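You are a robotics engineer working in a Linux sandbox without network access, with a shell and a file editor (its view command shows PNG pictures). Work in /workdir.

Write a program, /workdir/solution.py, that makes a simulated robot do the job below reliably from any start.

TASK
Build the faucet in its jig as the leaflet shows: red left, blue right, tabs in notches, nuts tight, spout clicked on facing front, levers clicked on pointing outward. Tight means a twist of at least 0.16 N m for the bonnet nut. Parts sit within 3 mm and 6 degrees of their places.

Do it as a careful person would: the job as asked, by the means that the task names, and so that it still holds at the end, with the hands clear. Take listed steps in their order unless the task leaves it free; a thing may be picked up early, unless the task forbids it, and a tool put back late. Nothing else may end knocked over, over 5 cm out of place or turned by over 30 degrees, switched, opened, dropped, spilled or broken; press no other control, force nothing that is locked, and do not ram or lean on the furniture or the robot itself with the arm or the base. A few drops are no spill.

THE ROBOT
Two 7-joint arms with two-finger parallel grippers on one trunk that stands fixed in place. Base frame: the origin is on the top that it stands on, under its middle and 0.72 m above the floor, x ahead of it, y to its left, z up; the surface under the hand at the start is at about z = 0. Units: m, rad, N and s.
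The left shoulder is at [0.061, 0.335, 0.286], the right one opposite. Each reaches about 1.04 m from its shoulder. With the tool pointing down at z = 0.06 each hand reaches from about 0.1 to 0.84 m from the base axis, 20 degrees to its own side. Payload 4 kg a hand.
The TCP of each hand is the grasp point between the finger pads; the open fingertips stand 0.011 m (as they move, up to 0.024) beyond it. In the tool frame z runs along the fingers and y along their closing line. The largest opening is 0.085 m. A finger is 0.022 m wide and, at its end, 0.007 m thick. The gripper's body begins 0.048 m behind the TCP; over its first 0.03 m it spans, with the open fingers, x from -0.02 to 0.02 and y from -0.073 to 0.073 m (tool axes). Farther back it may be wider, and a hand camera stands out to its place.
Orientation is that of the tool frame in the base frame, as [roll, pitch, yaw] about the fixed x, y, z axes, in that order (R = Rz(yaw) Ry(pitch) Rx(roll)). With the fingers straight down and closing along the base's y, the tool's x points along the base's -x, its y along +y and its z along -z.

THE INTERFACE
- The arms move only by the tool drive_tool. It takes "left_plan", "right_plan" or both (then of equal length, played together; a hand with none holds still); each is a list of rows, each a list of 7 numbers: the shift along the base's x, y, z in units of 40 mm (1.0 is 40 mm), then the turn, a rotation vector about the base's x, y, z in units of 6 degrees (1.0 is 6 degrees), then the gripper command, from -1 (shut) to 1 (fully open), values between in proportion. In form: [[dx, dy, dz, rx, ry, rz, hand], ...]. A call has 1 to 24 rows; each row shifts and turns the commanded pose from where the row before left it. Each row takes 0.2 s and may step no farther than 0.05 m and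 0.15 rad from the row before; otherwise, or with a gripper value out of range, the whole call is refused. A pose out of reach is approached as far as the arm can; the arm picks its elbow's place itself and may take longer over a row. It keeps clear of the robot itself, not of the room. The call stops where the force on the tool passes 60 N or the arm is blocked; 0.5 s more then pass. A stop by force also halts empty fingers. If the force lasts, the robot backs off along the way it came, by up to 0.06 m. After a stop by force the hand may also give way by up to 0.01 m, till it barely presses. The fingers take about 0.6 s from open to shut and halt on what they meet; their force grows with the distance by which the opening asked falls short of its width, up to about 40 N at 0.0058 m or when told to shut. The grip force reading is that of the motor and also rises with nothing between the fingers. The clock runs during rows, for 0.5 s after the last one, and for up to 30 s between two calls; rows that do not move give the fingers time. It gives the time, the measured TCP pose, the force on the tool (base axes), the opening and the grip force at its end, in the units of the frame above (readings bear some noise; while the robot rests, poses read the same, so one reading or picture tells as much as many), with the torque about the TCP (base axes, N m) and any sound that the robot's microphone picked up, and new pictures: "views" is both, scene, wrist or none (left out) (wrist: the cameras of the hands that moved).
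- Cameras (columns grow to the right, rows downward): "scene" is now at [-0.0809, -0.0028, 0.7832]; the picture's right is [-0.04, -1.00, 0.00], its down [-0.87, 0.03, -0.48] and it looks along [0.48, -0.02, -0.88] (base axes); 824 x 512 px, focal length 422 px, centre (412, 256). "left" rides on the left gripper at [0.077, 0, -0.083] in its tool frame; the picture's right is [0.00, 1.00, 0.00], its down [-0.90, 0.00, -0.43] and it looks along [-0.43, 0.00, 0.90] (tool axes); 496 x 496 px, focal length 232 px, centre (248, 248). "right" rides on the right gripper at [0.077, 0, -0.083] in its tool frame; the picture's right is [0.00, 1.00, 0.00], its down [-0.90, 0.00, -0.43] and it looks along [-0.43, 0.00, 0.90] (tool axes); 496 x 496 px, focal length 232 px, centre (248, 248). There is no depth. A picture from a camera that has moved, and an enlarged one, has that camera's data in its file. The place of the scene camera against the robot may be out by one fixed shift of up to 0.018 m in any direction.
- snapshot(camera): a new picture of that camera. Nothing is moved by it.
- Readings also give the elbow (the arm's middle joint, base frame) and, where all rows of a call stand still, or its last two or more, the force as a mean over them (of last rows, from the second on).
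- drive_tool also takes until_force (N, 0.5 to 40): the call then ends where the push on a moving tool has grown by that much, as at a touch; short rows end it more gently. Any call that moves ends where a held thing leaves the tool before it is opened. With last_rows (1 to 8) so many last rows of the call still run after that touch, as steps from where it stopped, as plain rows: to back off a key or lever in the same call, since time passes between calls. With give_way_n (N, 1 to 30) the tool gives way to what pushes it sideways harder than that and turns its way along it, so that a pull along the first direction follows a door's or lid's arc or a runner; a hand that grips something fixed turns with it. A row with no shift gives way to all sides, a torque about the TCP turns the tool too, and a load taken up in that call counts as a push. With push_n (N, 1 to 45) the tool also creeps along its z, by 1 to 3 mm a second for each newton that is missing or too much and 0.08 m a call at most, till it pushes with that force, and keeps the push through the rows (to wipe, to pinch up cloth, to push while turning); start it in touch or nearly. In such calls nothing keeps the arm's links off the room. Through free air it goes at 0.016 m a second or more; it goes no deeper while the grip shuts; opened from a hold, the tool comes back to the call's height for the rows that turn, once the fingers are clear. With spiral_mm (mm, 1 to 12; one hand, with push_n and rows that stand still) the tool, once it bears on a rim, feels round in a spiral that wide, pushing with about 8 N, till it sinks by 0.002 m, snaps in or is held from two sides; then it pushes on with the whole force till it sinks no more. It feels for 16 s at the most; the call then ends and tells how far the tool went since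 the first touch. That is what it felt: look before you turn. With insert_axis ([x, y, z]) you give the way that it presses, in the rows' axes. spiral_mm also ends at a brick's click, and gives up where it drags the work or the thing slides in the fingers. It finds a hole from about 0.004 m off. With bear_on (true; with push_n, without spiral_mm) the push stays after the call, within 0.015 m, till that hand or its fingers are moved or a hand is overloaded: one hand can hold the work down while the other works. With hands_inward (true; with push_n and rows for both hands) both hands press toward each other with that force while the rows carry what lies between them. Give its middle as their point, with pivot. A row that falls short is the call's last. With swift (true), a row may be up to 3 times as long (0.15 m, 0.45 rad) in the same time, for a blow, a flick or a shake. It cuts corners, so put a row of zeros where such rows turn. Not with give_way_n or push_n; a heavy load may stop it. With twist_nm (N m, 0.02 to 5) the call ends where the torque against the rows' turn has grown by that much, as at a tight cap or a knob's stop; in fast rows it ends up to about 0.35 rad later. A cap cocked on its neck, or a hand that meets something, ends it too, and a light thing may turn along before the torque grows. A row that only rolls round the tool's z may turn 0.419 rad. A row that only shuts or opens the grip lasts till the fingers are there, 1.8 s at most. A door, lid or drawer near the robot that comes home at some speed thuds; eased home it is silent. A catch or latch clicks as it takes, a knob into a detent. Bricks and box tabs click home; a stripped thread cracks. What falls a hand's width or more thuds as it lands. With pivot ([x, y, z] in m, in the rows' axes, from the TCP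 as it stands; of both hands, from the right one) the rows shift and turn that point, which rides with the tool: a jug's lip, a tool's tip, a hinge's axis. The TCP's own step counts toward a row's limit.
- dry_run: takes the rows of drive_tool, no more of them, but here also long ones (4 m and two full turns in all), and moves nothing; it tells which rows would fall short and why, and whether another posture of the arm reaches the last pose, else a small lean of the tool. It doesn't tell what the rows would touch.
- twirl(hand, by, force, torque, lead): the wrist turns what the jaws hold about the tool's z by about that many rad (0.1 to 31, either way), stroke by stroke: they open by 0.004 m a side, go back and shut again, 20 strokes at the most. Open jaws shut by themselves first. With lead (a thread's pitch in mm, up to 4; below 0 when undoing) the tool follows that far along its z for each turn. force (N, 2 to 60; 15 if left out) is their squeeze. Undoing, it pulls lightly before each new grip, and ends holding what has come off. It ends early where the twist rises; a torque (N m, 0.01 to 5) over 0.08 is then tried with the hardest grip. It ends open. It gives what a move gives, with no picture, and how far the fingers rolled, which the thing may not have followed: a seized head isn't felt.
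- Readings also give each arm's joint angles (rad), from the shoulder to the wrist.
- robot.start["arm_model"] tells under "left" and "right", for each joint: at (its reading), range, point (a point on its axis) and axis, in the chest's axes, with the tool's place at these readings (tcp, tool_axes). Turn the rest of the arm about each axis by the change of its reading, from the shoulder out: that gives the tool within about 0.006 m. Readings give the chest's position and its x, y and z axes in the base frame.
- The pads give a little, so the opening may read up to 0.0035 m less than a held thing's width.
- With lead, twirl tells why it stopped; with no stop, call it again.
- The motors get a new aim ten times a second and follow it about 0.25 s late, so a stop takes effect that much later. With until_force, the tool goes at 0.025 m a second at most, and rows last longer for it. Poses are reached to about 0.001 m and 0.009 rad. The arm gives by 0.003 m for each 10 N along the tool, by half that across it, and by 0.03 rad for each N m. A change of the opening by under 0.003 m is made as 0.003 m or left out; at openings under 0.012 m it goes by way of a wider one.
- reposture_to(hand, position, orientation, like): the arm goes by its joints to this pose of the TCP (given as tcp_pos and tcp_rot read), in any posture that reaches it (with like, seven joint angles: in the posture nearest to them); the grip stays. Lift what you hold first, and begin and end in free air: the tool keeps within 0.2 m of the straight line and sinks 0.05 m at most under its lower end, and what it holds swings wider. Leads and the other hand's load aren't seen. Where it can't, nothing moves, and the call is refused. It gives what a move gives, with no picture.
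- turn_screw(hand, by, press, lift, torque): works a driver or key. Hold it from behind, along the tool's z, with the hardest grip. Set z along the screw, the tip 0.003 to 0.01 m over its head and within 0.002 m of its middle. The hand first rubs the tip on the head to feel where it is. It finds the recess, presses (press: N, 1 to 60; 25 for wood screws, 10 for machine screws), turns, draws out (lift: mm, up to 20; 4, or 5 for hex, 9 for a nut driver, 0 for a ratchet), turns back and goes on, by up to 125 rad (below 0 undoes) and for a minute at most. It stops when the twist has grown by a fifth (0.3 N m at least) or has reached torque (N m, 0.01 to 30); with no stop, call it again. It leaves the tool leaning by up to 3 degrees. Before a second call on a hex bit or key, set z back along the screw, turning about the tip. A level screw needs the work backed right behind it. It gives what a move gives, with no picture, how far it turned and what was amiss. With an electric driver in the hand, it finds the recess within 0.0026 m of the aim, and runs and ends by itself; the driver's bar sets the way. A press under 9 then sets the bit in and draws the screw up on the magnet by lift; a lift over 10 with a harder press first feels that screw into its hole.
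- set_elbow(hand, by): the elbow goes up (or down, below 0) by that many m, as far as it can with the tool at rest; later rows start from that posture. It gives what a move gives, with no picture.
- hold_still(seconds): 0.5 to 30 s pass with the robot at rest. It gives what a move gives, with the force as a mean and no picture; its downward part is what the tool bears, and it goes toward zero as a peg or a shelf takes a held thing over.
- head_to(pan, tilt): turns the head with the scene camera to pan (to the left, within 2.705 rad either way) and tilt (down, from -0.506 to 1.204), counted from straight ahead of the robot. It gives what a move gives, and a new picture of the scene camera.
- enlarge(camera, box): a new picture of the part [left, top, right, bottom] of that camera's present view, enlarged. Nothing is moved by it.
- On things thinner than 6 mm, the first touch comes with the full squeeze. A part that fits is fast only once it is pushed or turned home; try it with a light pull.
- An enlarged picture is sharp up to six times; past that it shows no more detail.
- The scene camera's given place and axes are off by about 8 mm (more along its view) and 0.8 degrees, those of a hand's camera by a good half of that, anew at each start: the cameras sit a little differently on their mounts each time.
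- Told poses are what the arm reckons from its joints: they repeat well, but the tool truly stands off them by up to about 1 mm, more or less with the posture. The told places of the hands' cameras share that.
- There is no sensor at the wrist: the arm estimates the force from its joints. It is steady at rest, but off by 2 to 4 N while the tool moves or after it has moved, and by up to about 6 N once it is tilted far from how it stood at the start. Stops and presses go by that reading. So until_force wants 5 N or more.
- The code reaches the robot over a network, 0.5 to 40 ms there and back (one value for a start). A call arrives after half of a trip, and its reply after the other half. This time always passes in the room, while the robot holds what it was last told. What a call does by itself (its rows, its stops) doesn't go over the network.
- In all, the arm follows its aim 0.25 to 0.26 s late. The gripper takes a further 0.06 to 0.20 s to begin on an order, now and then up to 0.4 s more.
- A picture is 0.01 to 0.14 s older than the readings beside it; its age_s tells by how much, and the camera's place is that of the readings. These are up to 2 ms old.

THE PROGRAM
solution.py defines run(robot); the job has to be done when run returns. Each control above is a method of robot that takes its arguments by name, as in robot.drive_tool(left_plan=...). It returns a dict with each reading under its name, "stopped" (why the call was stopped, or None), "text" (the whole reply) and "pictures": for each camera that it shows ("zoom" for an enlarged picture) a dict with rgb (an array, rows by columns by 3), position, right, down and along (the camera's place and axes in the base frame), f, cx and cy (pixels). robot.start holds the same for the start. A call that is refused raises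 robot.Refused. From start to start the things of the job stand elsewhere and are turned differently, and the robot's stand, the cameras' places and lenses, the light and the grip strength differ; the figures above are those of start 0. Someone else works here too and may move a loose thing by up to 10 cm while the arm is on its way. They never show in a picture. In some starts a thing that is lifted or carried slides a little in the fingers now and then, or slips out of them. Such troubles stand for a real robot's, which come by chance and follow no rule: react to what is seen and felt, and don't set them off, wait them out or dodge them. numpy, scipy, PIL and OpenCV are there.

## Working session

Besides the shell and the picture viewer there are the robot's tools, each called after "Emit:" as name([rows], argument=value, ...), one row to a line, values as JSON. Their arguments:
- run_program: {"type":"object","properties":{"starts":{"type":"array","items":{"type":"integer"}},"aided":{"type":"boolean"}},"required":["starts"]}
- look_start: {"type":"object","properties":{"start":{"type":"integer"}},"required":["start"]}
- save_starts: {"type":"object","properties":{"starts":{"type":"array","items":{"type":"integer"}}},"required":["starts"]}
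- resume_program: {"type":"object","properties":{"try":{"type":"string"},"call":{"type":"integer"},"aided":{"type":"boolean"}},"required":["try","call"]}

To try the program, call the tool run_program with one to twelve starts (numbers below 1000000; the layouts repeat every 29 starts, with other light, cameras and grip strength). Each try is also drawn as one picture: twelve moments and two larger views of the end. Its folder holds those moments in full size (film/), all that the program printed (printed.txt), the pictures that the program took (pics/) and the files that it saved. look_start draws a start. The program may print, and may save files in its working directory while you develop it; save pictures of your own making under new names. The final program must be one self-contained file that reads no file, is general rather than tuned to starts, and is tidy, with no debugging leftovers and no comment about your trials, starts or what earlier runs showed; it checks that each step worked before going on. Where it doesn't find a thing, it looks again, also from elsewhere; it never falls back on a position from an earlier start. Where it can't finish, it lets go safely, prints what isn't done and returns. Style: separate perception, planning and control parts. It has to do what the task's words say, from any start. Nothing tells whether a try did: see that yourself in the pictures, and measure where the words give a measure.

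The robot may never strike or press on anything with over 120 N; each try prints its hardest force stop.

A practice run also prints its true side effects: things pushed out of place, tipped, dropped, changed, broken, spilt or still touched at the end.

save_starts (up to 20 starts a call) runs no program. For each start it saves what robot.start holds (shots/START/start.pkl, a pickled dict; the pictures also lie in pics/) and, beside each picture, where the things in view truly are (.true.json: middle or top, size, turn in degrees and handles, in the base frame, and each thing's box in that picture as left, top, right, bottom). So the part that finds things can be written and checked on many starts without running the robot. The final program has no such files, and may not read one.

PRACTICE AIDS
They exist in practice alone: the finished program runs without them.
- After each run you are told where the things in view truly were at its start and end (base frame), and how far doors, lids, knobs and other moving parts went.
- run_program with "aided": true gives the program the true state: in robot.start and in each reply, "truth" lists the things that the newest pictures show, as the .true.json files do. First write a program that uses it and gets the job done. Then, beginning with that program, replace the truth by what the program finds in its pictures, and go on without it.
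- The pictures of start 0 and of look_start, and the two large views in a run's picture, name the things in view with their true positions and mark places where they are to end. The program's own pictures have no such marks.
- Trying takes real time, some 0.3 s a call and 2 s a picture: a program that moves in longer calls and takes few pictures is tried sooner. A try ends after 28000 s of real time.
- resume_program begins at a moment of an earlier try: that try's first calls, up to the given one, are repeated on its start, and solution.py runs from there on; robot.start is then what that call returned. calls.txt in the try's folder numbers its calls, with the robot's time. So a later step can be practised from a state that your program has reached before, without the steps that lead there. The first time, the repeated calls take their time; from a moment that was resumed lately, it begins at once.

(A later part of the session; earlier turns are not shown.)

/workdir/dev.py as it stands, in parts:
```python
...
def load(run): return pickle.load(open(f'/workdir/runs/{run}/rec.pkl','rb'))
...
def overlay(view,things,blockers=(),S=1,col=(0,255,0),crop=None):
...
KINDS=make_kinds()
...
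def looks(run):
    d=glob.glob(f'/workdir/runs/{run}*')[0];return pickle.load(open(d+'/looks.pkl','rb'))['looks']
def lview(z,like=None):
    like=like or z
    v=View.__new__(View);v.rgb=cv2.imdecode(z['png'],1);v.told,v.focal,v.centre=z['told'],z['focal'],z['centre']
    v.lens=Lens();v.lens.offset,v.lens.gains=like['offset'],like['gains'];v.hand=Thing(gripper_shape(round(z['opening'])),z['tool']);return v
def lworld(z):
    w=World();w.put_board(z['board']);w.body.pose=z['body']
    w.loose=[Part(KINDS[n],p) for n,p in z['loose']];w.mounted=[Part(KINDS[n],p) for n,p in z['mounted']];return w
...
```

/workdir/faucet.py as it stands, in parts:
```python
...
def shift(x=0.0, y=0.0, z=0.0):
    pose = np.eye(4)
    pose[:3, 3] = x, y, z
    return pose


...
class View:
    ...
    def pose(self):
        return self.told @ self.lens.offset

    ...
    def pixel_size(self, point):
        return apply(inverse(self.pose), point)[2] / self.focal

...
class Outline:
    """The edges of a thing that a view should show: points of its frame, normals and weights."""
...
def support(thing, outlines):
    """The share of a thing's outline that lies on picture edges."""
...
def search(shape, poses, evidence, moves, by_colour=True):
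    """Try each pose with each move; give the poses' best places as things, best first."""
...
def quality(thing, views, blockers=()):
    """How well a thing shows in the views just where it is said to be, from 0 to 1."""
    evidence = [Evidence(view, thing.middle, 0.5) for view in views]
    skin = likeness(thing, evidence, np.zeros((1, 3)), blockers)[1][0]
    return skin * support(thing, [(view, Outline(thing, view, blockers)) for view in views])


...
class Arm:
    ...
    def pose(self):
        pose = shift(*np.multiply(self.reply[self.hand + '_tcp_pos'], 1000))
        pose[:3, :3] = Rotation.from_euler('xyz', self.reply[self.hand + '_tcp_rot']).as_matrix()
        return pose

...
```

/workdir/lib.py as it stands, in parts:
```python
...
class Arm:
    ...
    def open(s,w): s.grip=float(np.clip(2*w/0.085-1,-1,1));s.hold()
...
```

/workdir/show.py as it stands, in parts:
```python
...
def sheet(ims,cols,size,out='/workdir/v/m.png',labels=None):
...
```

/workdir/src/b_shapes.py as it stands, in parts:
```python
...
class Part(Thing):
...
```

```bash
cd /workdir && cat src/e_control.py
```

```text
# ======================================================================================
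# Control: moving an arm, and carrying the steps out.
# ======================================================================================

ATTEMPTS = 14              # moves spent on one place before it is given up
NUT_TORQUE = 0.35          # N m; comfortably over what the leaflet calls tight


class Setback(Exception):
    """Something did not go as planned; the step is looked at and tried again."""


class Impasse(Exception):
    """The job cannot go on."""


class Arm:
    """One arm with its gripper and camera."""

    def __init__(self, robot, hand, reply):
        self.robot, self.hand = robot, hand
        self.reach, self.lens = Reach(robot.start, hand), Lens()
        self.reply, self.clicks = robot.start, 0
        self.whole_view = View(robot.start['pictures'][hand], self.lens)
        self.mount = inverse(self.pose) @ self.whole_view.pose
        self.reply = reply
        self.aim, self.command = self.state, 1.0

    @property
    def pose(self):
        pose = shift(*np.multiply(self.reply[self.hand + '_tcp_pos'], 1000))
        pose[:3, :3] = Rotation.from_euler('xyz', self.reply[self.hand + '_tcp_rot']).as_matrix()
        return pose

    @property
    def state(self):
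        return self.reach.state(self.pose, np.degrees(self.reply[self.hand + '_joint angles'][6]))

    @property
    def opening(self):
        return self.reply[self.hand + '_opening'] * 1000

    @property
    def force(self):
        return np.array(self.reply[self.hand + '_ft_force'])

    def note(self, reply):
        self.reply = reply
        self.clicks += any(line.startswith('heard') and ('snap' in line or 'click' in line)
                           for line in reply['text'].splitlines())
        return reply['stopped']

    def rows(self, states):
        poses = [to_pose(state) for state in [self.aim, *states]]
        return [[*map(float, np.r_[(second - first)[:3, 3] / 40, rotation_vector(second @ inverse(first)) / 6]),
                 self.command] for first, second in itertools.pairwise(poses)]

    def drive(self, states, **options):
        """Pass through the states; give the reason if the arm was stopped."""
        for first in range(0, len(states), 24):
            chunk = states[first:first + 24]
            stopped = self.note(self.robot.drive_tool(**{self.hand + '_plan': self.rows(chunk)}, **options))
            self.aim = chunk[-1]
            if stopped or 'push_n' in options or 'out of reach' in self.reply['text']:
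                self.aim = to_state(self.pose, self.aim[5] if not stopped else self.state[5])
                return stopped
        return None

    def move(self, pose, step=20.0, **options):
        """Go straight to a nearby pose."""
        return self.drive(between(self.aim, to_state(pose, self.aim[5]), step, 6), **options)

    def follow(self, corners):
        """Go along a route, gently off and on at each corner."""
        for corner in corners:
            states = between(self.aim, corner, 38, 7.5)
            if len(states) > 2:
                states = [(self.aim + states[0]) / 2, *states[:-1], (states[-2] + corner) / 2, corner]
            stopped = self.drive(states)
            if stopped:
                return stopped
        for _ in range(4):
            if np.linalg.norm(self.pose[:3, 3] - self.aim[:3]) < 2:
                break
            before = self.pose[:3, 3]
            self.drive([self.aim])
            if np.linalg.norm(self.pose[:3, 3] - before) < 0.5:
                self.aim = self.state
        return None

    def park(self):
        """Lift the hand and take it out to its own side."""
        height = max(self.aim[2], 400)
        self.follow([np.r_[self.aim[:2], height, self.aim[3:]],
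                     np.array([350, self.reach.side * 400, height, 0, 0, self.aim[5]])])

    def settle(self, pose, point, tolerance):
        """Bring the tool to a pose so that a point of its frame is where it should be."""
        for gain in (1.0, 0.7, 0.6, 0.5):
            miss = apply(pose, point) - apply(self.pose, point)
            twist = rotation_vector(pose @ inverse(self.pose))
            twist *= np.linalg.norm(twist) > 0.7
            if np.linalg.norm(miss * [1, 1, 0.6]) < tolerance and not twist.any():
                break
            pivot = apply(self.pose, point)
            change = shift(*(pivot + gain * miss)) @ turn(*gain * twist) @ shift(*-pivot)
            stopped = self.move(change @ to_pose(self.aim))
            if stopped:
                return stopped
        return None

    def advance(self, vector, force, step=5.0):
        """Shift the tool till the push on it has grown by a force; give the reason if it was stopped."""
        return self.move(shift(*vector) @ to_pose(self.aim), step, until_force=force)

    def feel_for_hole(self):
        """Push down lightly and go round in a spiral till the held part sinks."""
        return self.drive([self.aim] * 6, push_n=8, insert_axis=[0, 0, -1], spiral_mm=3)

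    def bear_down(self, force, depth):
        """Push down ever harder, till the tool has sunk that far, something clicks, or it stays put.

        The arm gives sideways under the load, and each step makes up for that to keep the push straight.
        """
        start, idle, clicks, stalls = self.pose[:3, 3], self.force, self.clicks, 0
        for _ in range(30):
            before, push = self.pose[:3, 3], self.force - idle
            if stalls > 2 or self.clicks > clicks or start[2] - before[2] >= depth:
                break
            sideways = 0.7 * (start - before)[:2] + 0.05 * push[:2]
            if self.move(shift(*sideways, -np.clip(0.35 * (force - push[2]), -2, 4)) @ to_pose(self.aim)):
                break
            stalls += push[2] > force - 5 and before[2] - self.pose[2, 3] < 0.2
        self.move(self.pose)

    def grip(self, opening):
        self.command = float(np.clip(opening / 42.5 - 1, -1, 1))
        return self.drive([self.aim])

    def can_follow(self, poses):
        """Ask the robot whether the arm gets through these poses."""
        states = [self.aim, *[self.reach.state(pose) for pose in poses]]
        states = [state for pair in itertools.pairwise(states) for state in between(*pair, 250, 60)]
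        try:
            return 'fall short' not in self.robot.dry_run(**{self.hand + '_plan': self.rows(states[:24])})['text']
        except self.robot.Refused:
            return True

    def twirl(self, **options):
        stopped = self.note(self.robot.twirl(hand=self.hand, **options))
        self.aim, self.command = self.state, float(np.clip(self.opening / 42.5 - 1, -1, 1))
        return stopped

    def look(self, point, radius):
        """An enlarged picture of the room round a point."""
        whole, local = self.whole_view, apply(inverse(self.pose @ self.mount @ self.lens.offset), point)
        size = np.array(whole.rgb.shape[1::-1])
        half = int(np.clip(whole.focal * radius / local[2], 25, size.min() / 2 - 1))
        corner = np.clip(whole.centre + whole.focal * local[:2] / local[2] - half, 0, size - 2 * half).astype(int)
        reply = self.robot.enlarge(camera=self.hand, box=[*corner.tolist(), *(corner + 2 * half).tolist()])
        return View(reply['pictures']['zoom'], self.lens, Thing(gripper_shape(round(self.opening)), self.pose))


class Builder:
    """Carries out the leaflet's steps with one arm, while the other stays out of the way."""

    def __init__(self, robot):
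        self.robot, self.world = robot, World()
        self.places = leaflet_places(make_kinds())
        self.filled = {}                 # the part on each place that is done
        self.arm = None
        self.held = self.in_hand = None  # the part between the fingers, and its pose in the tool frame
        self.width = 0.0                 # its width there
        self.failed_grips = []           # tool poses in which a part could not be taken

    # ---- moving ----------------------------------------------------------------------

    def check_hold(self, stopped):
        if self.held and ('left the tool' in (stopped or '') or self.arm.opening < self.width - 5):
            self.world.loose.remove(self.held)
            self.held = None
            raise Setback('the part slipped out of the fingers')

    def check(self, stopped, what):
        self.check_hold(stopped)
        if stopped:
            raise Setback(f'{what}: {stopped}')

    def travel(self, pose):
        arm = self.arm
        route = plan_route(self.world, arm.reach, arm.aim, arm.reach.state(pose), arm.opening,
                           self.held, self.in_hand)
        if route is None:
            raise Setback('there is no free way for the hand')
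        self.check(arm.follow(route), 'the hand was stopped on its way')

    def withdraw(self, opening):
        """Let go, and draw the fingers back the way they point."""
        if self.held:
            self.held.pose, self.held = self.arm.pose @ self.in_hand, None
        self.arm.grip(opening)
        self.arm.move(to_pose(self.arm.aim) @ shift(z=-BACK_OFF), 12)

    # ---- looking ---------------------------------------------------------------------

    def find_kit(self):
        """Find the board with the head's camera, and choose the arm that is in front of the faucet."""
        reply, arms = self.robot.start, []
        for hand in ('left', 'right'):
            arms.append(Arm(self.robot, hand, reply))
            arms[-1].park()
            reply = arms[-1].reply
        for pan, tilt in ((0, 1.05), (0.3, 0.95), (-0.3, 0.95), (0, 1.2)):
            view = View(self.robot.head_to(pan=pan, tilt=tilt)['pictures']['scene'], Lens())
            self.world.put_board(shift(420))
            if find_board(self.world, [view], 200, around(60), 4) > 0.3:
                self.arm = arms[0] if self.world.body.pose[1, 1] < 0 else arms[1]
                return
        raise Impasse('the board is not in sight')

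    def look_from(self, tool, point, radius):
        self.travel(tool)
        if self.arm.opening < 80:
            self.arm.grip(85)
        return self.arm.look(point, radius)

    def wide_views(self, round_):
        return [self.look_from(*stop) for stop in plan_sweep(self.world, self.arm.reach, self.arm.pose, round_)]

    def close_views(self, thing, radius):
        arm = self.arm
        return [self.look_from(tool, thing.middle, radius)
                for tool in plan_views(self.world, arm.reach, arm.mount, thing, arm.pose, radius)]

    def learn_kit(self):
        """Measure the board and the body with the hand's camera, and that camera's own errors."""
        world = self.world
        for round_ in range(3):
            wide = self.wide_views(round_)
            balance_colours(world, wide)
            find_board(world, wide, 45, [-3, 0, 3], 1.5)
            close = [self.look_from(world.body.pose @ shift(z=height) @ turn(z=twist) @ DOWN,
                                    apply(world.body.pose, [0, 0, 85]), 80)
                     for twist, height in ((90, 260), (170, 200), (260, 200), (10, 200))]
            if calibrate(world, close, wide) > 0.5:
                world.loose = spot_parts(world, wide, self.missing())
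                return
        raise Impasse('the faucet body could not be measured')

    def missing(self):
        """The kinds of the parts that are still needed and whose whereabouts are not known."""
        wanted = [place.kind for place in self.places if place not in self.filled]
        for part in self.world.loose:
            wanted.remove(part.kind)
        return wanted

    def survey(self, place):
        """Look for the missing parts, from elsewhere too, till they are found or one for a place is."""
        world = self.world
        for round_ in range(6):
            views = self.wide_views(round_)
            world.loose = [part for part in world.loose if still_there(world, views, part)]
            for fallen in (False, True):
                world.loose += spot_parts(world, views, self.missing(), fallen)
            if round_ == 0 and place.kind in self.missing():
                self.look_on(place)
            if not self.missing() or round_ >= 2 and any(part.kind is place.kind for part in world.loose):
                return
            if round_ == 2:
                world.phantoms = []
        raise Impasse(f'no loose {place.kind.name} is to be seen')

    def look_on(self, place):
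        """See whether a missing part has come to lie on its place."""
        part = Part(place.kind, shift(z=place.engaged) @ place.poses(self.world)[0])
        if self.inspect(part, 1.5 * LEAST_QUALITY):
            self.world.loose.append(part)

    def inspect(self, part, least=1.2 * LEAST_QUALITY):
        """Measure a loose part from close by; tell whether it is there."""
        kind, world = part.kind, self.world
        views = self.close_views(part, kind.shape.radius + 22)
        best = least, None
        for attitudes_, radius in ((kind.rests, 9), (kind.rests + kind.tumbles, 20)):
            poses = [placed(pose, part.middle - pose[:3, :3] @ kind.shape.middle) for pose in attitudes_]
            seen = locate(kind, views, [part.pose, *poses], radius, np.arange(-12, 13, 2.4),
                          world.things(but=part), [world.fixtures, *world.mounted])
            best = seen if seen[0] > best[0] else best
            if best[0] > 0.55:
                break
        if best[1]:
            part.pose = best[1].pose
        return best[1] is not None

    def examine(self, part, place):
        """Measure the body, and a part that has been put at its place."""
        world, scene = self.world, joined(part, self.world.body)
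        views = self.close_views(scene, scene.shape.radius + 4)
        refit_body(world, views, but=part)
        home = place.nearest(world, part.pose)
        spins = (-14, -7, 0, 7, 14) if place.period else around(5, 60) if place.finish == 'screw' else (0,)
        share, seen = locate(part.kind, views, [home @ turn(z=spin) for spin in spins], 4,
                             np.arange(0, place.entry + 4, 1.5), world.things(but=part))
        if share < LEAST_QUALITY:
            raise Setback('the part is not to be seen at its place')
        part.pose = seen.pose

    def look_in_hand(self):
        """Measure how the held part sits between the fingers."""
        arm, part = self.arm, self.held
        part.pose = arm.pose @ self.in_hand
        view = arm.look(apply(part.pose, part.shape.middle * [0.3, 0, 1]), min(part.shape.radius, 48) + 16)
        if fit_in_hand(part, view, self.width) > LEAST_QUALITY:
            self.in_hand = inverse(arm.pose) @ part.pose

    # ---- handling --------------------------------------------------------------------

    def is_possible(self, part, transfer):
        """Whether the arm gets through a transfer, with a grip that has not failed before."""
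        first, last = part.pose @ transfer.grasp.pose, transfer.goal @ transfer.grasp.pose
        for tool in self.failed_grips:
            change = inverse(tool) @ first
            if np.linalg.norm(change[:3, 3]) < 6 and np.linalg.norm(rotation_vector(change)) < 12:
                return False
        return self.arm.can_follow([first @ shift(z=-BACK_OFF), first, shift(z=60) @ first,
                                    shift(z=60) @ last, last, last @ shift(z=-BACK_OFF)])

    def take(self, part, transfer):
        """Grip a part, after a last look at it from just above."""
        arm, grasp, before, others = self.arm, transfer.grasp, part.pose, self.world.things(but=part)
        self.failed_grips.append(part.pose @ grasp.pose)
        arm.grip(transfer.opening)
        self.travel(part.pose @ grasp.pose @ shift(z=-BACK_OFF))
        view = arm.look(part.middle, min(part.shape.radius, 60) + 14)
        fit(part, [view], [1, 1, 0.3, 0.5, 0.5, 1.5], others, start=1.5)
        if quality(part, [view], others) < 0.8 * LEAST_QUALITY or np.linalg.norm((part.pose - before)[:3, 3]) > 3.5:
            part.pose = before
            raise Setback('the part is no longer where it was')
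        tool, tips = part.pose @ grasp.pose, [0, 0, fingertip(grasp.width)]
        self.check(arm.settle(tool @ shift(z=-BACK_OFF), tips, 1.0), 'the hand was stopped above the part')
        stopped = arm.advance(BACK_OFF * tool[:3, 2], 9)
        if stopped and np.linalg.norm(arm.pose[:3, 3] - tool[:3, 3]) > 2.5:
            arm.move(tool @ shift(z=-BACK_OFF), 12)
            raise Setback('the fingers met something on their way to the part')
        arm.settle(tool, tips, 0.8)
        arm.grip(0)
        if not grasp.width - 4 < arm.opening < grasp.width + 2:
            self.withdraw(transfer.opening)
            raise Setback('the fingers did not close on the part')
        self.failed_grips.pop()
        self.held, self.width = part, grasp.width
        self.in_hand = shift(*(inverse(arm.pose) @ tool)[:3, 3] * [1, 0, 1]) @ inverse(grasp.pose)

    def lift(self, height):
        start = to_pose(self.arm.aim)
        for rise, step in ((min(height, 12), 4), (height, 12)):
            self.check(self.arm.move(shift(z=rise) @ start, step), 'the part could not be lifted')

    def hold_at(self, pose):
        """Bring the held part to a pose."""
        stopped = self.arm.settle(pose @ inverse(self.in_hand), self.in_hand[:3, 3], 0.55)
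        self.check(stopped, 'the part was stopped')

    def set_down(self, goal, release):
        """Put the held part down in a free spot."""
        part = self.held
        self.travel(shift(z=25) @ goal @ inverse(self.in_hand))
        self.look_in_hand()
        self.hold_at(shift(z=8) @ goal)
        self.check_hold(self.arm.advance([0, 0, -9.5], 5, step=2))
        self.withdraw(release)
        part.staged = True

    def height_over(self, place):
        return place.error(self.world, self.arm.pose @ self.in_hand)[1]

    def push_on(self, place):
        """Lower the held part on to its place till it meets resistance."""
        self.check_hold(self.arm.advance([0, 0, -self.height_over(place) - 2], 6, step=4))

    def insert(self, place, goal):
        """Put the held part on its place, feeling for the way if it lands on a rim."""
        self.travel(shift(z=place.entry + 12) @ goal @ inverse(self.in_hand))
        self.look_in_hand()
        for attempt in range(4):
            self.hold_at(shift(z=place.entry + 4) @ place.nearest(self.world, self.arm.pose @ self.in_hand))
            self.push_on(place)
            if self.height_over(place) > place.engaged:
                self.look_in_hand()
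            if self.height_over(place) > place.engaged and attempt > 0:
                self.arm.feel_for_hole()
                self.push_on(place)
            if self.height_over(place) <= place.engaged:
                return
            self.lift(place.entry + 5 - self.height_over(place))
        raise Setback('the part does not go on to its place')

    def screw_tight(self):
        """Turn the held nut till the twist rises; tell whether it did."""
        for _ in range(4):
            stopped = self.arm.twirl(by=31, force=15, torque=NUT_TORQUE, lead=1.5)
            if stopped:
                return 'rose to the torque' in stopped
        return False

    def drive_home(self, place, release):
        """Push or screw the held part home, and let go of it.

        Under a hard push a part slides between the pads, till the fingertips or the palm bear on it.
        """
        arm, part = self.arm, self.held
        if place.finish == 'screw':
            part.fast = self.screw_tight()
            self.in_hand = inverse(arm.pose) @ place.nearest(self.world, part.pose)
        elif place.push and angle_between(arm.pose[:3, 2], -UP) < 15:
            arm.bear_down(place.push, self.height_over(place) + (12 if place.finish == 'click' else 2))
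        self.withdraw(release)

    def press(self, part, place):
        """Press a part on with the shut fingertips, till it clicks."""
        arm = self.arm
        tool = plan_touch(self.world, arm.reach, part)
        arm.grip(0)
        self.travel(shift(z=15) @ tool)
        arm.settle(shift(z=6) @ tool, [0, 0, fingertip(0)], 0.8)
        arm.advance([0, 0, -10], 6, step=3)
        arm.bear_down(50, place.engaged + 3)
        arm.move(shift(z=25) @ tool, 10)

    def rework(self, part, place):
        """Take hold of a part that is on its place, turn it right and drive it home."""
        goal = place.nearest(self.world, part.pose)
        transfer = plan_transfer(self.world, self.arm.reach, part, grasps(part, 0), lambda grasp: [(0, goal)],
                                 functools.partial(self.is_possible, part))
        if transfer is None:
            self.failed_grips = []
            raise Setback('the fingers cannot get at the part')
        self.take(part, transfer)
        self.hold_at(shift(z=max(self.height_over(place), 0) + 0.5) @ goal)
        self.push_on(place)
        self.drive_home(place, transfer.release)

    def make_room(self, part):
        """Move the loose part that is nearest to another one out of its way."""
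        world = self.world
        gaps = {other: other.distance(part.points, 70.0).min() for other in world.loose
                if other is not part and other.kind.steadiness and not other.staged}
        other = min(gaps, key=gaps.get, default=None)
        if other and gaps[other] < 70 and self.inspect(other):
            transfer = plan_standing(world, self.arm.reach, other, functools.partial(self.is_possible, other))
            other.staged = True
            if transfer:
                self.take(other, transfer)
                self.lift(BACK_OFF)
                self.set_down(transfer.goal, transfer.release)

    # ---- the steps -------------------------------------------------------------------

    def fetch(self, place):
        """Move a loose part one move nearer to a place; give the part if it is on that place now."""
        world = self.world
        if place.kind in self.missing():
            self.survey(place)
        home = apply(world.body.pose, place.home[:3, 3])
        part = min((part for part in world.loose if part.kind is place.kind),
                   key=lambda part: np.linalg.norm(part.middle - home) / (1 + 3 * part.staged))
        if not self.inspect(part):
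            world.loose.remove(part)
            world.phantoms.append(part)
            raise Setback('the part is not where it was expected')
        if place.holds(world, part.pose):
            return part
        transfer, mounts = plan_step(world, self.arm.reach, part, place, functools.partial(self.is_possible, part))
        if transfer is None:
            self.failed_grips = []
            self.make_room(part)
            raise Setback('the fingers cannot get at the part')
        self.take(part, transfer)
        part.fast = False
        self.lift(BACK_OFF)
        if not mounts:
            self.set_down(transfer.goal, transfer.release)
            return None
        self.insert(place, transfer.goal)
        self.drive_home(place, transfer.release)
        return part

    def fill(self, place):
        """Get a part home at a place, and see that it is."""
        world, part = self.world, None
        for _ in range(ATTEMPTS):
            clicks = self.arm.clicks
            try:
                if part is None:
                    part = self.fetch(place)
                elif place.finish == 'click' and not place.push and abs(place.error(world, part.pose)[3]) < 4:
                    self.press(part, place)
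                else:
                    self.rework(part, place)
                if part is None:
                    continue
                part.fast |= place.finish == 'click' and self.arm.clicks > clicks
                self.examine(part, place)
                if not place.holds(world, part.pose):
                    part = None
                elif place.is_met(world, part.pose) and (part.fast or place.finish in ('', 'press')):
                    world.loose.remove(part)
                    world.mounted.append(part)
                    part.pose, self.filled[place] = place.nearest(world, part.pose), part
                    return
            except (Setback, self.robot.Refused) as setback:
                print(f'{place.name}: {setback}')
                self.make_safe()
                part = None
        raise Impasse(f'the {place.name} could not be fitted')

    def make_safe(self):
        """Put down what the hand holds, and get the hand into free air."""
        arm, world, part = self.arm, self.world, self.held
        if part:
            part.pose = arm.pose @ self.in_hand
            goal = world.resting(part.shape, placed(part.pose, 0), free_spots(world, arm.reach, part)[0])
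            try:
                self.lift(30)
                self.set_down(goal, self.width + 12)
            except Setback:
                if self.held:
                    arm.advance([0, 0, -arm.pose[2, 3]], 6)
                    self.withdraw(self.width + 8)
        elif min(Obstacles(world, world.things()).hand_room(arm.pose, arm.opening)) < Obstacles.AMPLE:
            arm.move(to_pose(arm.aim) @ shift(z=-BACK_OFF), 12)

    def build(self):
        self.find_kit()
        self.learn_kit()
        if self.missing():
            self.survey(self.places[0])
        for place in self.places:
            self.fill(place)

    def finish(self):
        """Take the hand clear, and tell what is not done."""
        if self.arm:
            self.make_safe()
            self.arm.park()
        left = [place.name for place in self.places if place not in self.filled]
        print('Not fitted: ' + ', '.join(left) if left else 'The faucet is built.')


def run(robot):
    builder = Builder(robot)
    try:
        builder.build()
    except (Impasse, Setback, robot.Refused) as trouble:
        print(f'Giving up: {trouble}')
    builder.finish()
```

```bash
cd /workdir && cat dev.py lg.sh show.py; ls; ls runs; ps aux | head -20
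```

```text
import sys,pickle,time;sys.path.insert(0,'/workdir')
from faucet import *
from show import sheet
np.set_printoptions(precision=2,suppress=True,linewidth=170)
def load(run): return pickle.load(open(f'/workdir/runs/{run}/rec.pkl','rb'))
def mkview(z,lens):
    hand=None
    if 'tp' in z:
        T=np.eye(4);T[:3,:3]=z['tR'];T[:3,3]=z['tp']*1000;hand=Thing(gripper_shape(round(z.get('opening',.085)*1000)),T)
    return View(z,lens,hand)
def overlay(view,things,blockers=(),S=1,col=(0,255,0),crop=None):
    im=cv2.resize(view.rgb,None,fx=S,fy=S,interpolation=cv2.INTER_CUBIC)
    for t in things:
        o=Outline(t,view,[b for b in blockers if b is not t],count=int(500*S))
        for u in view.project(apply(t.pose,o.points)):
            cv2.circle(im,tuple(np.round(((u+.5)*S-.5)*16).astype(int)),8,col,-1,cv2.LINE_AA,4)
    if crop is not None:
        u=(view.project(crop[0])*S).astype(int);h=int(crop[1]/view.pixel_size(crop[0])*S)
        im=np.pad(im,((h,h),(h,h),(0,0)))[max(u[1],0):u[1]+2*h,max(u[0],0):u[0]+2*h]
    return im
KINDS=make_kinds()
NAME={'red valve cartridge':'red cartridge','blue valve cartridge':'blue cartridge','packing ring':'ring','bonnet nut':'nut','handle bell':'bell','spout collar':'collar','lift rod':'rod','gooseneck spout':'spout','red dot lever':'red lever','blue dot lever':'blue lever'}
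YAW0={'red cartridge':90,'blue cartridge':90,'spout':-90,'red lever':180}
def terr(name,thing,t):
    per={'nut':60,'cartridge':180,'lever':360,'spout':360}.get(name.split()[-1]);tilt=angle_between(thing.pose[:3,2],UP)
    yaw=wrap(heading(thing.pose[:3,0])-t['yaw']-YAW0.get(name,0),per) if per and t['tilt']<45 else 0
    return np.r_[thing.middle-np.array(t['centre'])*1000,tilt-t['tilt'],yaw]
def tpose(name,t):
    P=turn(z=t['yaw']+YAW0.get(name,0));return placed(P,np.array(t['centre'])*1000-apply(P,KINDS[name].shape.middle))
def gains(views,board):
    c=[]
    for v in views:
        P=apply(board.pose,np.array(list(itertools.product(range(-300,301,20),range(-120,121,20),[12.]))));P=P[v.covers(P)]
        c.append(sample(v.rgb,v.project(P)[None])[0])
    c=np.concatenate(c).astype(float);m=np.median(c/c.mean(1,keepdims=True),0);return (1/m).astype('f4'),np.median(c,0)
import glob
def looks(run):
    d=glob.glob(f'/workdir/runs/{run}*')[0];return pickle.load(open(d+'/looks.pkl','rb'))['looks']
def lview(z,like=None):
    like=like or z
    v=View.__new__(View);v.rgb=cv2.imdecode(z['png'],1);v.told,v.focal,v.centre=z['told'],z['focal'],z['centre']
    v.lens=Lens();v.lens.offset,v.lens.gains=like['offset'],like['gains'];v.hand=Thing(gripper_shape(round(z['opening'])),z['tool']);return v
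def lworld(z):
    w=World();w.put_board(z['board']);w.body.pose=z['body']
    w.loose=[Part(KINDS[n],p) for n,p in z['loose']];w.mounted=[Part(KINDS[n],p) for n,p in z['mounted']];return w
def held(z): return Part(KINDS[z['held'][0]],z['tool']@z['held'][1])
def lreach(z,s=1): return Reach(pickle.load(open(f'/workdir/shots/{s%29}/start.pkl','rb')),z['hand'])
def truth_of(z,name,near):
    T=[t for t in z['truth'] if NAME.get(t['name'])==name];return min(T,key=lambda t:np.linalg.norm(np.array(t['centre'])*1000-near))
#!/bin/bash
# lg.sh run from-pattern [lines] : compact log
f=$(ls -d /workdir/runs/$1*|head -1)/log.txt
grep -v "settle a\|dry_run every\|refit_body${LOOKS:+XX}" $f | { [ -n "$LOOKS" ] && cat || grep -v "<look"; } | sed 's/stopped in row [0-9]* ([a-z]* hand): //; s/the force on the tool changed by.*/TOUCH/; s/drive_tool //; s/  */ /g; s/\[ /[/g' | cut -c1-170 | sed -n "/$2/,\$p" | head -${3:-60}
import sys,pickle,numpy as np,cv2
def sheet(ims,cols,size,out='/workdir/v/m.png',labels=None):
    o=[]
    for k,i in enumerate(ims):
        i=cv2.resize(np.ascontiguousarray(i),(size,int(i.shape[0]*size/i.shape[1])),interpolation=cv2.INTER_AREA if i.shape[1]>size else cv2.INTER_CUBIC)
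        if labels: cv2.putText(i,str(labels[k]),(3,12),0,.42,(255,255,0))
        o.append(i)
    h=max(i.shape[0] for i in o)
    M=np.zeros((h*((len(o)+cols-1)//cols),size*cols,3),'u1')
    for k,i in enumerate(o): M[h*(k//cols):h*(k//cols)+i.shape[0],size*(k%cols):size*(k%cols+1)]=i
    cv2.imwrite(out,M[...,::-1])
if __name__=='__main__':
    R=pickle.load(open(sys.argv[1]+'/rec.pkl','rb'))
    idx=eval(sys.argv[4]) if len(sys.argv)>4 else range(len(R))
    sheet([R[i]['rgb'] for i in idx],int(sys.argv[2]),int(sys.argv[3]),labels=[f"{i} {R[i]['tag']}" for i in idx])
__pycache__
build.sh
d1.npy
dev.py
faucet.py
lens.pkl
lg.sh
lib.py
loc.pkl
m2.py
m3.py
m4.py
meas.py
mont.py
pics
runs
shots
show.py
side.pkl
solution.py
src
start0
t
t_cal.py
t_col.py
t_dbg.py
t_fall.py
t_loc.py
t_mat.py
t_plan.py
t_shape.py
t_side.py
t_sp.py
t_sur.py
tab.py
tail.py
v
003_start1
004_start1
005_start1
006_start1
007_start1
008_start1
009_start1
010_start1
011_start1
012_start1
013_start1
014_start1
015_start1
016_start1
017_start1
018_start0
018_start10
018_start11
018_start13
018_start19
018_start24
018_start3
018_start7
019_start1
020_start1
020_start2
020_start4
021_start0
021_start10
021_start11
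021_start2
021_start24
021_start3
021_start7
022_start0
022_start10
022_start11
022_start2
022_start24
022_start3
022_start7
USER       PID %CPU %MEM    VSZ   RSS TTY      STAT START   TIME COMMAND
root         1  0.1  0.3  65504 13512 ?        S<Ll Jan02   1:42 /process_api --firecracker-init --addr 0.0.0.0:2024 --max-ws-buffer-size 32768 --block-local-connections --log-vsock-port 5002 --control-vsock-port 5001 --listen-vsock-port 2024 --tcp-readiness-only --auth-required
root         2  0.0  0.0      0     0 ?        S    Jan02   0:00 [kthreadd]
root         3  0.0  0.0      0     0 ?        S    Jan02   0:00 [pool_workqueue_release]
root         4  0.0  0.0      0     0 ?        I<   Jan02   0:00 [kworker/R-rcu_gp]
root         5  0.0  0.0      0     0 ?        I<   Jan02   0:00 [kworker/R-sync_wq]
root         6  0.0  0.0      0     0 ?        I<   Jan02   0:00 [kworker/R-kvfree_rcu_reclaim]
root         7  0.0  0.0      0     0 ?        I<   Jan02   0:00 [kworker/R-slub_flushwq]
root         8  0.0  0.0      0     0 ?        I<   Jan02   0:00 [kworker/R-netns]
root        10  0.0  0.0      0     0 ?        I<   Jan02   0:00 [kworker/0:0H-kblockd]
root        13  0.0  0.0      0     0 ?        I<   Jan02   0:00 [kworker/R-mm_percpu_wq]
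root        14  0.0  0.0      0     0 ?        S    Jan02   0:00 [ksoftirqd/0]
root        15  0.0  0.0      0     0 ?        I    Jan02   0:02 [rcu_preempt]
root        16  0.0  0.0      0     0 ?        S    Jan02   0:00 [rcu_exp_par_gp_kthread_worker/0]
root        17  0.0  0.0      0     0 ?        S    Jan02   0:00 [rcu_exp_gp_kthread_worker]
root        18  0.0  0.0      0     0 ?        S    Jan02   0:00 [migration/0]
root        19  0.0  0.0      0     0 ?        I<   Jan02   0:00 [kworker/R-vmap_drain]
root        20  0.0  0.0      0     0 ?        I<   Jan02   0:00 [kworker/R-vmap_drain_helpers]
root        21  0.0  0.0      0     0 ?        S    Jan02   0:00 [cpuhp/0]
root        22  0.0  0.0      0     0 ?        S    Jan02   0:00 [cpuhp/1]
```

```bash
cd /workdir && export OPENBLAS_NUM_THREADS=1; for s in 0 2 3 7 10 11 24; do echo "== $s"; LOOKS=1 ./lg.sh 022_start$s "fill collar" 400 | grep -A12 -m1 "examine" | cut -c1-150; done
```

```text
== 0
== 2
 357 examine
 361 <look 71 [372.1 61.8 184.8 0. 0.1 120. ] 
 363 <look 72 [371.9 158.4 184.9 -0.2 0. 149.8] 
 363 <refit_body 0.66 [420.4 61.7 -0.3 0.1 -179.4] 
 363 <locate collar 0.07 [422.7 60.8 92.1 0. -29.1] ERR[1.7 -0.2 28.1 0. 0. ] 
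 363 SETBACK examine the part is not to be seen at its place
 363 make_safe
 363 inspect
 365 <look 73 [372.7 61. 184.3 0. 0.1 149.7] 
 367 <look 74 [323.9 157.7 184.8 -0. -0. 180. ] 
 367 <locate collar 0.18 [424. 48.9 77.7 32.9 93.6] ERR[1.5 -6.3 11.9 32.9 0. ] 
 367 <locate collar 0.27 [428.7 66.1 82.4 88.5 15.5] ERR[18.4 7.7 7.7 88.5 0. ] 
 367 make_safe
== 3
 275 examine
 279 <look 54 [420.2 61.8 184.6 0.2 0.1 120.3] 
 281 <look 55 [372. 158.1 184.7 -0.3 0.1 150.3] 
 281 <refit_body 0.68 [420. 62.4 -0.5 0.2 -179.4] 
 281 <locate collar 0.15 [421.5 64.7 83.9 0. 12.2] ERR[0.5 2.7 19.9 0. 0. ] 
 281 SETBACK examine the part is not to be seen at its place
 281 make_safe
 281 inspect
 283 <look 56 [420.2 61.8 184.6 -0. 0.1 150.2] 
 285 <look 57 [275.7 61.7 184.9 -0.3 -0.1 150.2] 
 285 <locate collar 0.21 [420. 50.6 75.7 37.6 91. ] ERR[-0.7 -4.7 9.4 37.6 0. ] 
 285 <locate collar 0.27 [428.9 87.9 74.7 108.1 88.9] ERR[7.9 15.4 -3.8 108.1 0. ] 
 285 make_safe
== 7
 351 examine
 355 <look 70 [332.1 -62.4 185. -0.1 -0.2 -120.3] 
 357 <look 71 [331.7 -158.1 184.9 -0.2 -0.4 -150.2] 
 357 <refit_body 0.69 [379.8 -63.1 0.2 0.2 0.6] 
 357 <locate collar 0.35 [380.6 -65.3 72.9 0. -122. ] ERR[0.6 -3.3 8.9 0. 0. ] 
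 357 <examine off place [2.7 8.6 0.2 0. ] fast False ERR[0.6 -3.3 8.9 0. 0. ] (5.9s)
 357 inspect
 359 <look 72 [332.6 -113.1 185.1 -0.2 -0.4 -150.1] 
 361 <look 73 [236.5 -113.6 184.8 0.3 -0.3 -120.2] 
 361 <locate collar 0.25 [376.7 -72.8 74.5 35.9 62.2] ERR[-1.2 -4.7 8.4 35.9 0. ] 
 361 <locate collar 0.28 [383.5 -91.7 101.9 96.2 -79.5] ERR[2.9 -18.8 25.7 96.2 0. ] 
 361 make_safe
 361 survey
== 10
 377 examine
 381 <look 78 [371.9 62. 184.6 -0.1 0. 120.2] 
 383 <look 79 [371.7 157.7 185.5 -0.1 -0.2 150.1] 
 383 <refit_body 0.65 [420.1 62.5 -0.1 0.1 -179.4] 
 383 <locate collar 0.36 [420.3 64.8 72.4 0. 81.5] ERR[0.3 2.8 8.4 0. 0. ] 
 383 <examine off place [2.6 8.5 0.1 0. ] fast False ERR[0.3 2.8 8.4 0. 0. ] (5.1s)
 383 inspect
 385 <look 80 [420.4 112.5 185.3 -0. 0. 150. ] 
 387 <look 81 [325.1 113.2 185.5 0. -0.1 120.2] 
 387 <locate collar 0.33 [422.1 77.6 71.6 45.5 -92. ] ERR[1. 7.9 4.3 45.5 0. ] 
 387 <locate collar 0.17 [421.4 71. 81.4 88.9 104.9] ERR[-0.1 19.9 6.6 88.9 0. ] 
 388 <plan_step mounts False cost 15.29 w 34 lean 24.0 open 43 48 [417.3 84.9 94.8 -30.1 -11.1 90. ] [477.1 226.4 26.4 -50.1 -9.7 100.9] (2.0s)
 388 take
== 11
 387 examine
 391 <look 79 [420. 61.2 184.8 -0. 0. 119.9] 
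 393 <look 80 [372. 157.1 185. -0.2 -0.2 149.9] 
 393 <refit_body 0.66 [419.9 62. 0.7 0.1 -179.5] 
 393 <locate collar 0.12 [420.2 65. 85.8 0. 31.5] ERR[-0.8 4. 21.8 0. 0. ] 
 393 SETBACK examine the part is not to be seen at its place
 393 make_safe
 393 inspect
 395 <look 81 [420.5 60.4 184.8 -0. 0. 149.8] 
 397 <look 82 [324.5 109. 185.1 -0.1 -0.3 119.7] 
 397 <locate collar 0.51 [420.8 61.3 64.5 0. 9.8] ERR[-0.2 0.3 0.5 0. 0. ] 
 397 <locate collar 0.31 [410.3 86.5 92.9 103.2 90.7] ERR[-10.7 14.8 15.4 103.2 0. ] 
 397 examine
== 24
 497 examine
 501 <look 91 [332.6 -61.5 184.1 0.2 -0.4 -119.9] 
 503 <look 92 [332.6 -157.1 184.8 -0.1 -0.4 -150.3] 
 503 <refit_body 0.7 [380. -61.7 1.3 0.1 0.7] 
 503 <locate collar 0.09 [381.2 -67.4 88.8 5.9 -143.3] ERR[-0.2 -4.3 24.7 5.9 0. ] 
 503 SETBACK examine the part is not to be seen at its place
 503 make_safe
 503 inspect
 505 <look 93 [284.4 -109.1 184.4 -0.2 -0.1 -119.9] 
 507 <look 94 [379.9 -109.6 184.5 -0.3 -0. -150.2] 
 507 <locate collar 0.27 [384.7 -50.7 73.7 39.2 -104. ] ERR[1. 4.9 7.2 39.2 0. ] 
 507 <locate collar 0.24 [381.8 -34.7 84.5 94. 92.8] ERR[1. 16.3 8.7 94. 0. ] 
 507 make_safe
```

```bash
cd /workdir && export OPENBLAS_NUM_THREADS=1; cat > t/a.py <<'E'
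from dev import *
ims=[];lab=[]
for s,idx in ((2,(71,72)),(3,(54,55)),(7,(70,71)),(24,(91,92))):
    L=looks(f'022_start{s}' if s!=2 else '022_start2/../022_start2') if 0 else pickle.load(open(f'runs/022_start{s}/looks.pkl','rb'))['looks']
    for i in idx:
        z=L[i];v=lview(z);w=lworld(L[i+2]);
        p=Part(KINDS['collar'],w.body.pose@shift(0,0,64))
        ims.append(overlay(v,[],crop=(p.middle,38),S=2));lab.append(f'{s} {i}')
        ims.append(overlay(v,[p],[p,w.body]+w.mounted,crop=(p.middle,38),S=2));lab.append('')
        print(s,i,quality(p,[v],[w.body]+w.mounted),support(p,[(v,Outline(p,v,[w.body]+w.mounted))]),v.pixel_size(p.middle))
sheet(ims,4,330,labels=lab)
E
cd /workdir && PYTHONPATH=$PYTHONPATH:/workdir python t/a.py
```

```text
2 71 0.17913428331935563 0.38061407263375663 0.355868172828174
2 72 0.2180572525644073 0.31561899465708243 0.35533249010444845
3 54 0.32715726879955337 0.519663465540352 0.35441193852578795
3 55 0.22164019025677872 0.4297583372842403 0.35625621783627454
7 70 0.19539158291056843 0.3293134976715923 0.3561257675385471
7 71 0.4194186496726047 0.5524754199839331 0.3571247157342118
24 91 0.24028542472596776 0.3570794048857487 0.35507825917085495
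24 92 0.2575819678802543 0.389121878452996 0.358976770232163
```

View /workdir/v/m.png

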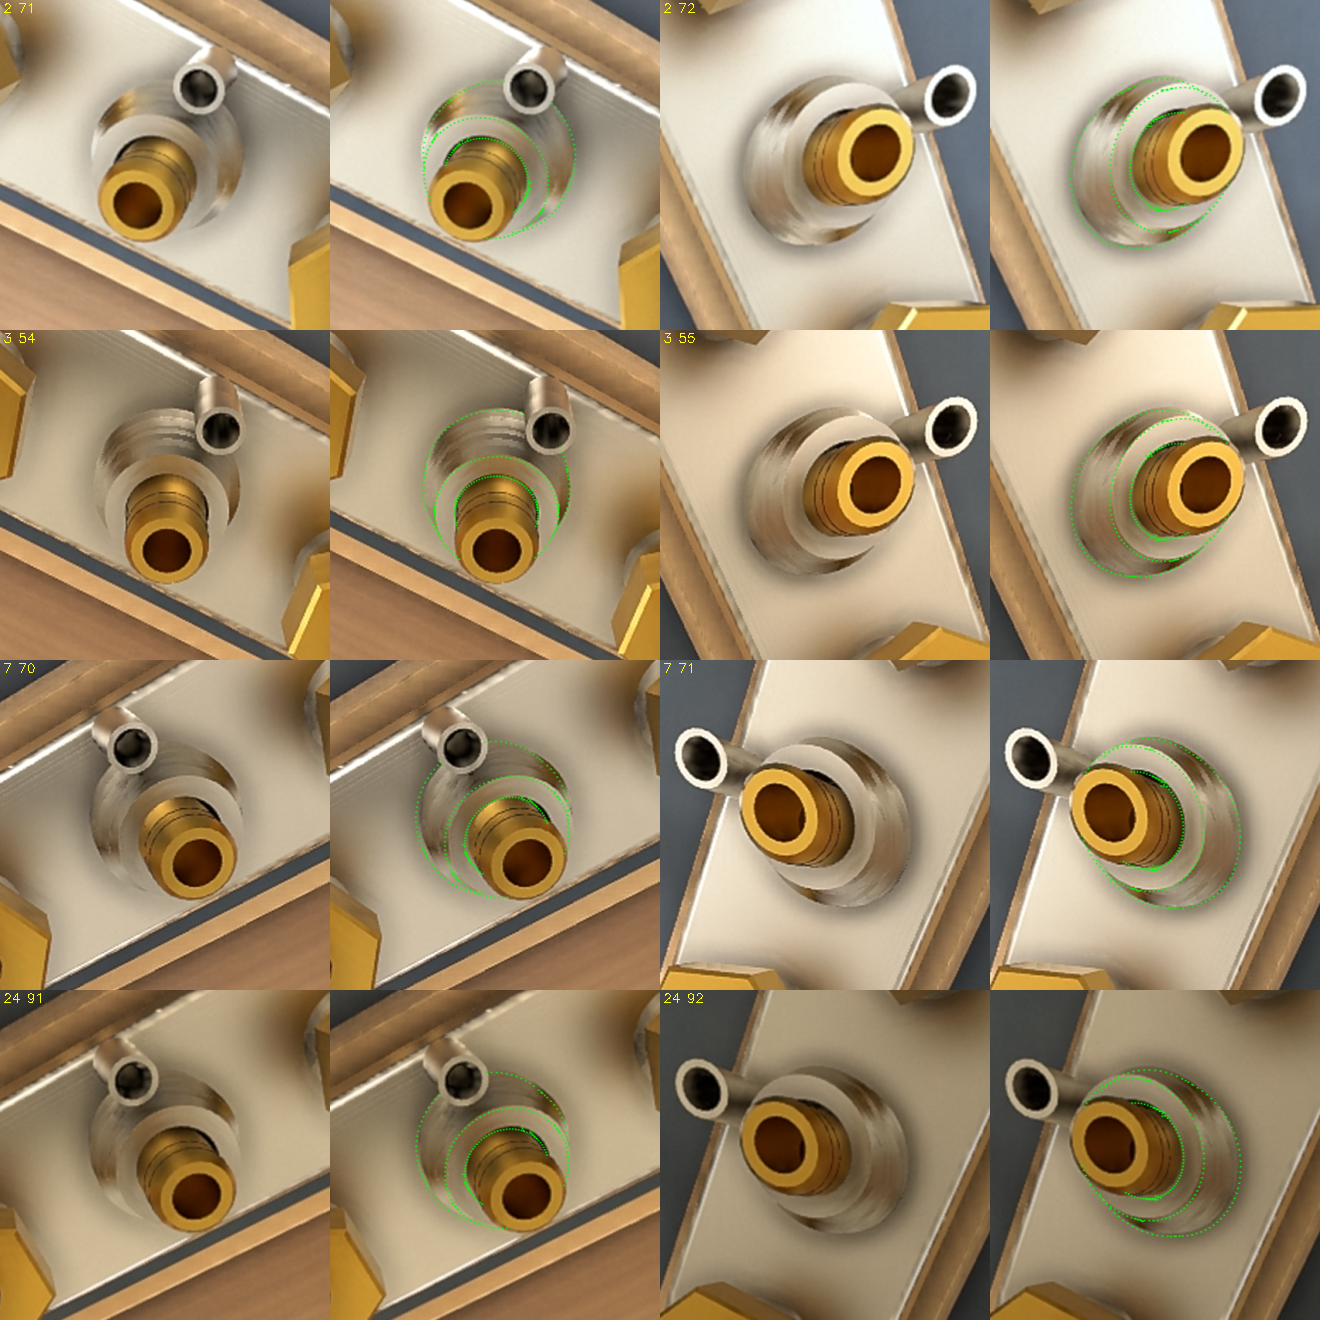

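```bash
cd /workdir && export OPENBLAS_NUM_THREADS=1; cat > t/stat.py <<'E'
import re,glob,sys,collections,numpy as np
D=collections.defaultdict(lambda:[[],[]])
for f in sorted(glob.glob(f'runs/{sys.argv[1]}*/log.txt')):
    ctx=None
    for l in open(f):
        m=re.match(r'\s*\d+\s+(inspect|examine|spot_parts|take|survey|look_on)\s*$',l)
        if m: ctx=m.group(1)
        m=re.search(r'<locate ([a-z ]+) ([\d.]+) .*ERR\[(.*?)\]',l)
        if m and ctx:
            e=np.array(m.group(3).split(),float)
            good=np.linalg.norm(e[:3])<(3 if ctx!='spot_parts' else 8) and abs(e[3])<12
            D[ctx,m.group(1).split()[-1]][not good].append(float(m.group(2)))
for k in sorted(D):
    g,b=map(sorted,D[k]);print(k,len(g),'good low',g[:5],'med',g[len(g)//2] if g else None,'| bad',len(b),'high',b[-5:])
E
python t/stat.py '02[02]'
```

```text
('examine', 'bell') 4 good low [0.4, 0.48, 0.52, 0.57] med 0.52 | bad 0 high []
('examine', 'cartridge') 28 good low [0.44, 0.52, 0.53, 0.54, 0.55] med 0.62 | bad 0 high []
('examine', 'collar') 2 good low [0.43, 0.47] med 0.47 | bad 7 high [0.11, 0.12, 0.15, 0.35, 0.36]
('examine', 'lever') 8 good low [0.41, 0.43, 0.46, 0.55, 0.57] med 0.57 | bad 0 high []
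('examine', 'nut') 16 good low [0.34, 0.36, 0.36, 0.37, 0.37] med 0.41 | bad 0 high []
('examine', 'ring') 16 good low [0.25, 0.36, 0.47, 0.52, 0.57] med 0.62 | bad 0 high []
('examine', 'rod') 4 good low [0.42, 0.56, 0.66, 0.71] med 0.66 | bad 1 high [0.19]
('examine', 'spout') 2 good low [0.35, 0.43] med 0.43 | bad 0 high []
('inspect', 'bell') 49 good low [0.37, 0.38, 0.39, 0.41, 0.42] med 0.52 | bad 0 high []
('inspect', 'cartridge') 35 good low [0.45, 0.45, 0.46, 0.5, 0.5] med 0.59 | bad 2 high [0.01, 0.01]
('inspect', 'collar') 13 good low [0.51, 0.66, 0.7, 0.72, 0.72] med 0.75 | bad 171 high [0.57, 0.58, 0.59, 0.6, 0.6]
('inspect', 'lever') 38 good low [0.44, 0.44, 0.45, 0.47, 0.49] med 0.53 | bad 4 high [0.02, 0.06, 0.35, 0.52]
('inspect', 'nut') 21 good low [0.47, 0.54, 0.56, 0.62, 0.62] med 0.68 | bad 2 high [0.0, 0.01]
('inspect', 'ring') 24 good low [0.57, 0.58, 0.63, 0.66, 0.66] med 0.75 | bad 2 high [0.05, 0.08]
('inspect', 'rod') 21 good low [0.4, 0.48, 0.49, 0.5, 0.52] med 0.56 | bad 0 high []
('inspect', 'spout') 18 good low [0.32, 0.32, 0.35, 0.35, 0.35] med 0.4 | bad 2 high [0.22, 0.38]
('spot_parts', 'bell') 68 good low [0.4, 0.41, 0.42, 0.43, 0.43] med 0.47 | bad 11 high [0.26, 0.29, 0.29, 0.3, 0.31]
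('spot_parts', 'cartridge') 25 good low [0.34, 0.34, 0.35, 0.37, 0.39] med 0.44 | bad 9 high [0.11, 0.12, 0.15, 0.16, 0.19]
('spot_parts', 'collar') 11 good low [0.54, 0.56, 0.59, 0.61, 0.67] med 0.68 | bad 717 high [0.73, 0.81, 0.82, 0.82, 0.82]
('spot_parts', 'lever') 48 good low [0.03, 0.05, 0.44, 0.45, 0.45] med 0.58 | bad 124 high [0.15, 0.16, 0.21, 0.23, 0.29]
('spot_parts', 'nut') 28 good low [0.53, 0.53, 0.55, 0.55, 0.55] med 0.58 | bad 9 high [0.04, 0.05, 0.05, 0.06, 0.1]
('spot_parts', 'ring') 22 good low [0.65, 0.67, 0.7, 0.71, 0.71] med 0.74 | bad 7 high [0.04, 0.04, 0.18, 0.22, 0.25]
('spot_parts', 'rod') 23 good low [0.6, 0.62, 0.62, 0.64, 0.64] med 0.66 | bad 0 high []
('spot_parts', 'spout') 23 good low [0.39, 0.41, 0.41, 0.42, 0.43] med 0.45 | bad 0 high []
('survey', 'bell') 89 good low [0.33, 0.37, 0.37, 0.38, 0.38] med 0.45 | bad 3 high [0.42, 0.46, 0.48]
('survey', 'cartridge') 2 good low [0.35, 0.39] med 0.39 | bad 0 high []
('survey', 'collar') 5 good low [0.44, 0.65, 0.66, 0.75, 0.78] med 0.66 | bad 1 high [0.59]
('survey', 'lever') 92 good low [0.49, 0.5, 0.5, 0.5, 0.5] med 0.59 | bad 0 high []
('survey', 'nut') 6 good low [0.53, 0.55, 0.56, 0.57, 0.57] med 0.57 | bad 2 high [0.63, 0.64]
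('survey', 'ring') 8 good low [0.66, 0.7, 0.74, 0.74, 0.75] med 0.75 | bad 0 high []
('survey', 'rod') 45 good low [0.59, 0.59, 0.6, 0.6, 0.6] med 0.66 | bad 1 high [0.63]
('survey', 'spout') 46 good low [0.42, 0.43, 0.44, 0.44, 0.44] med 0.47 | bad 0 high []
```

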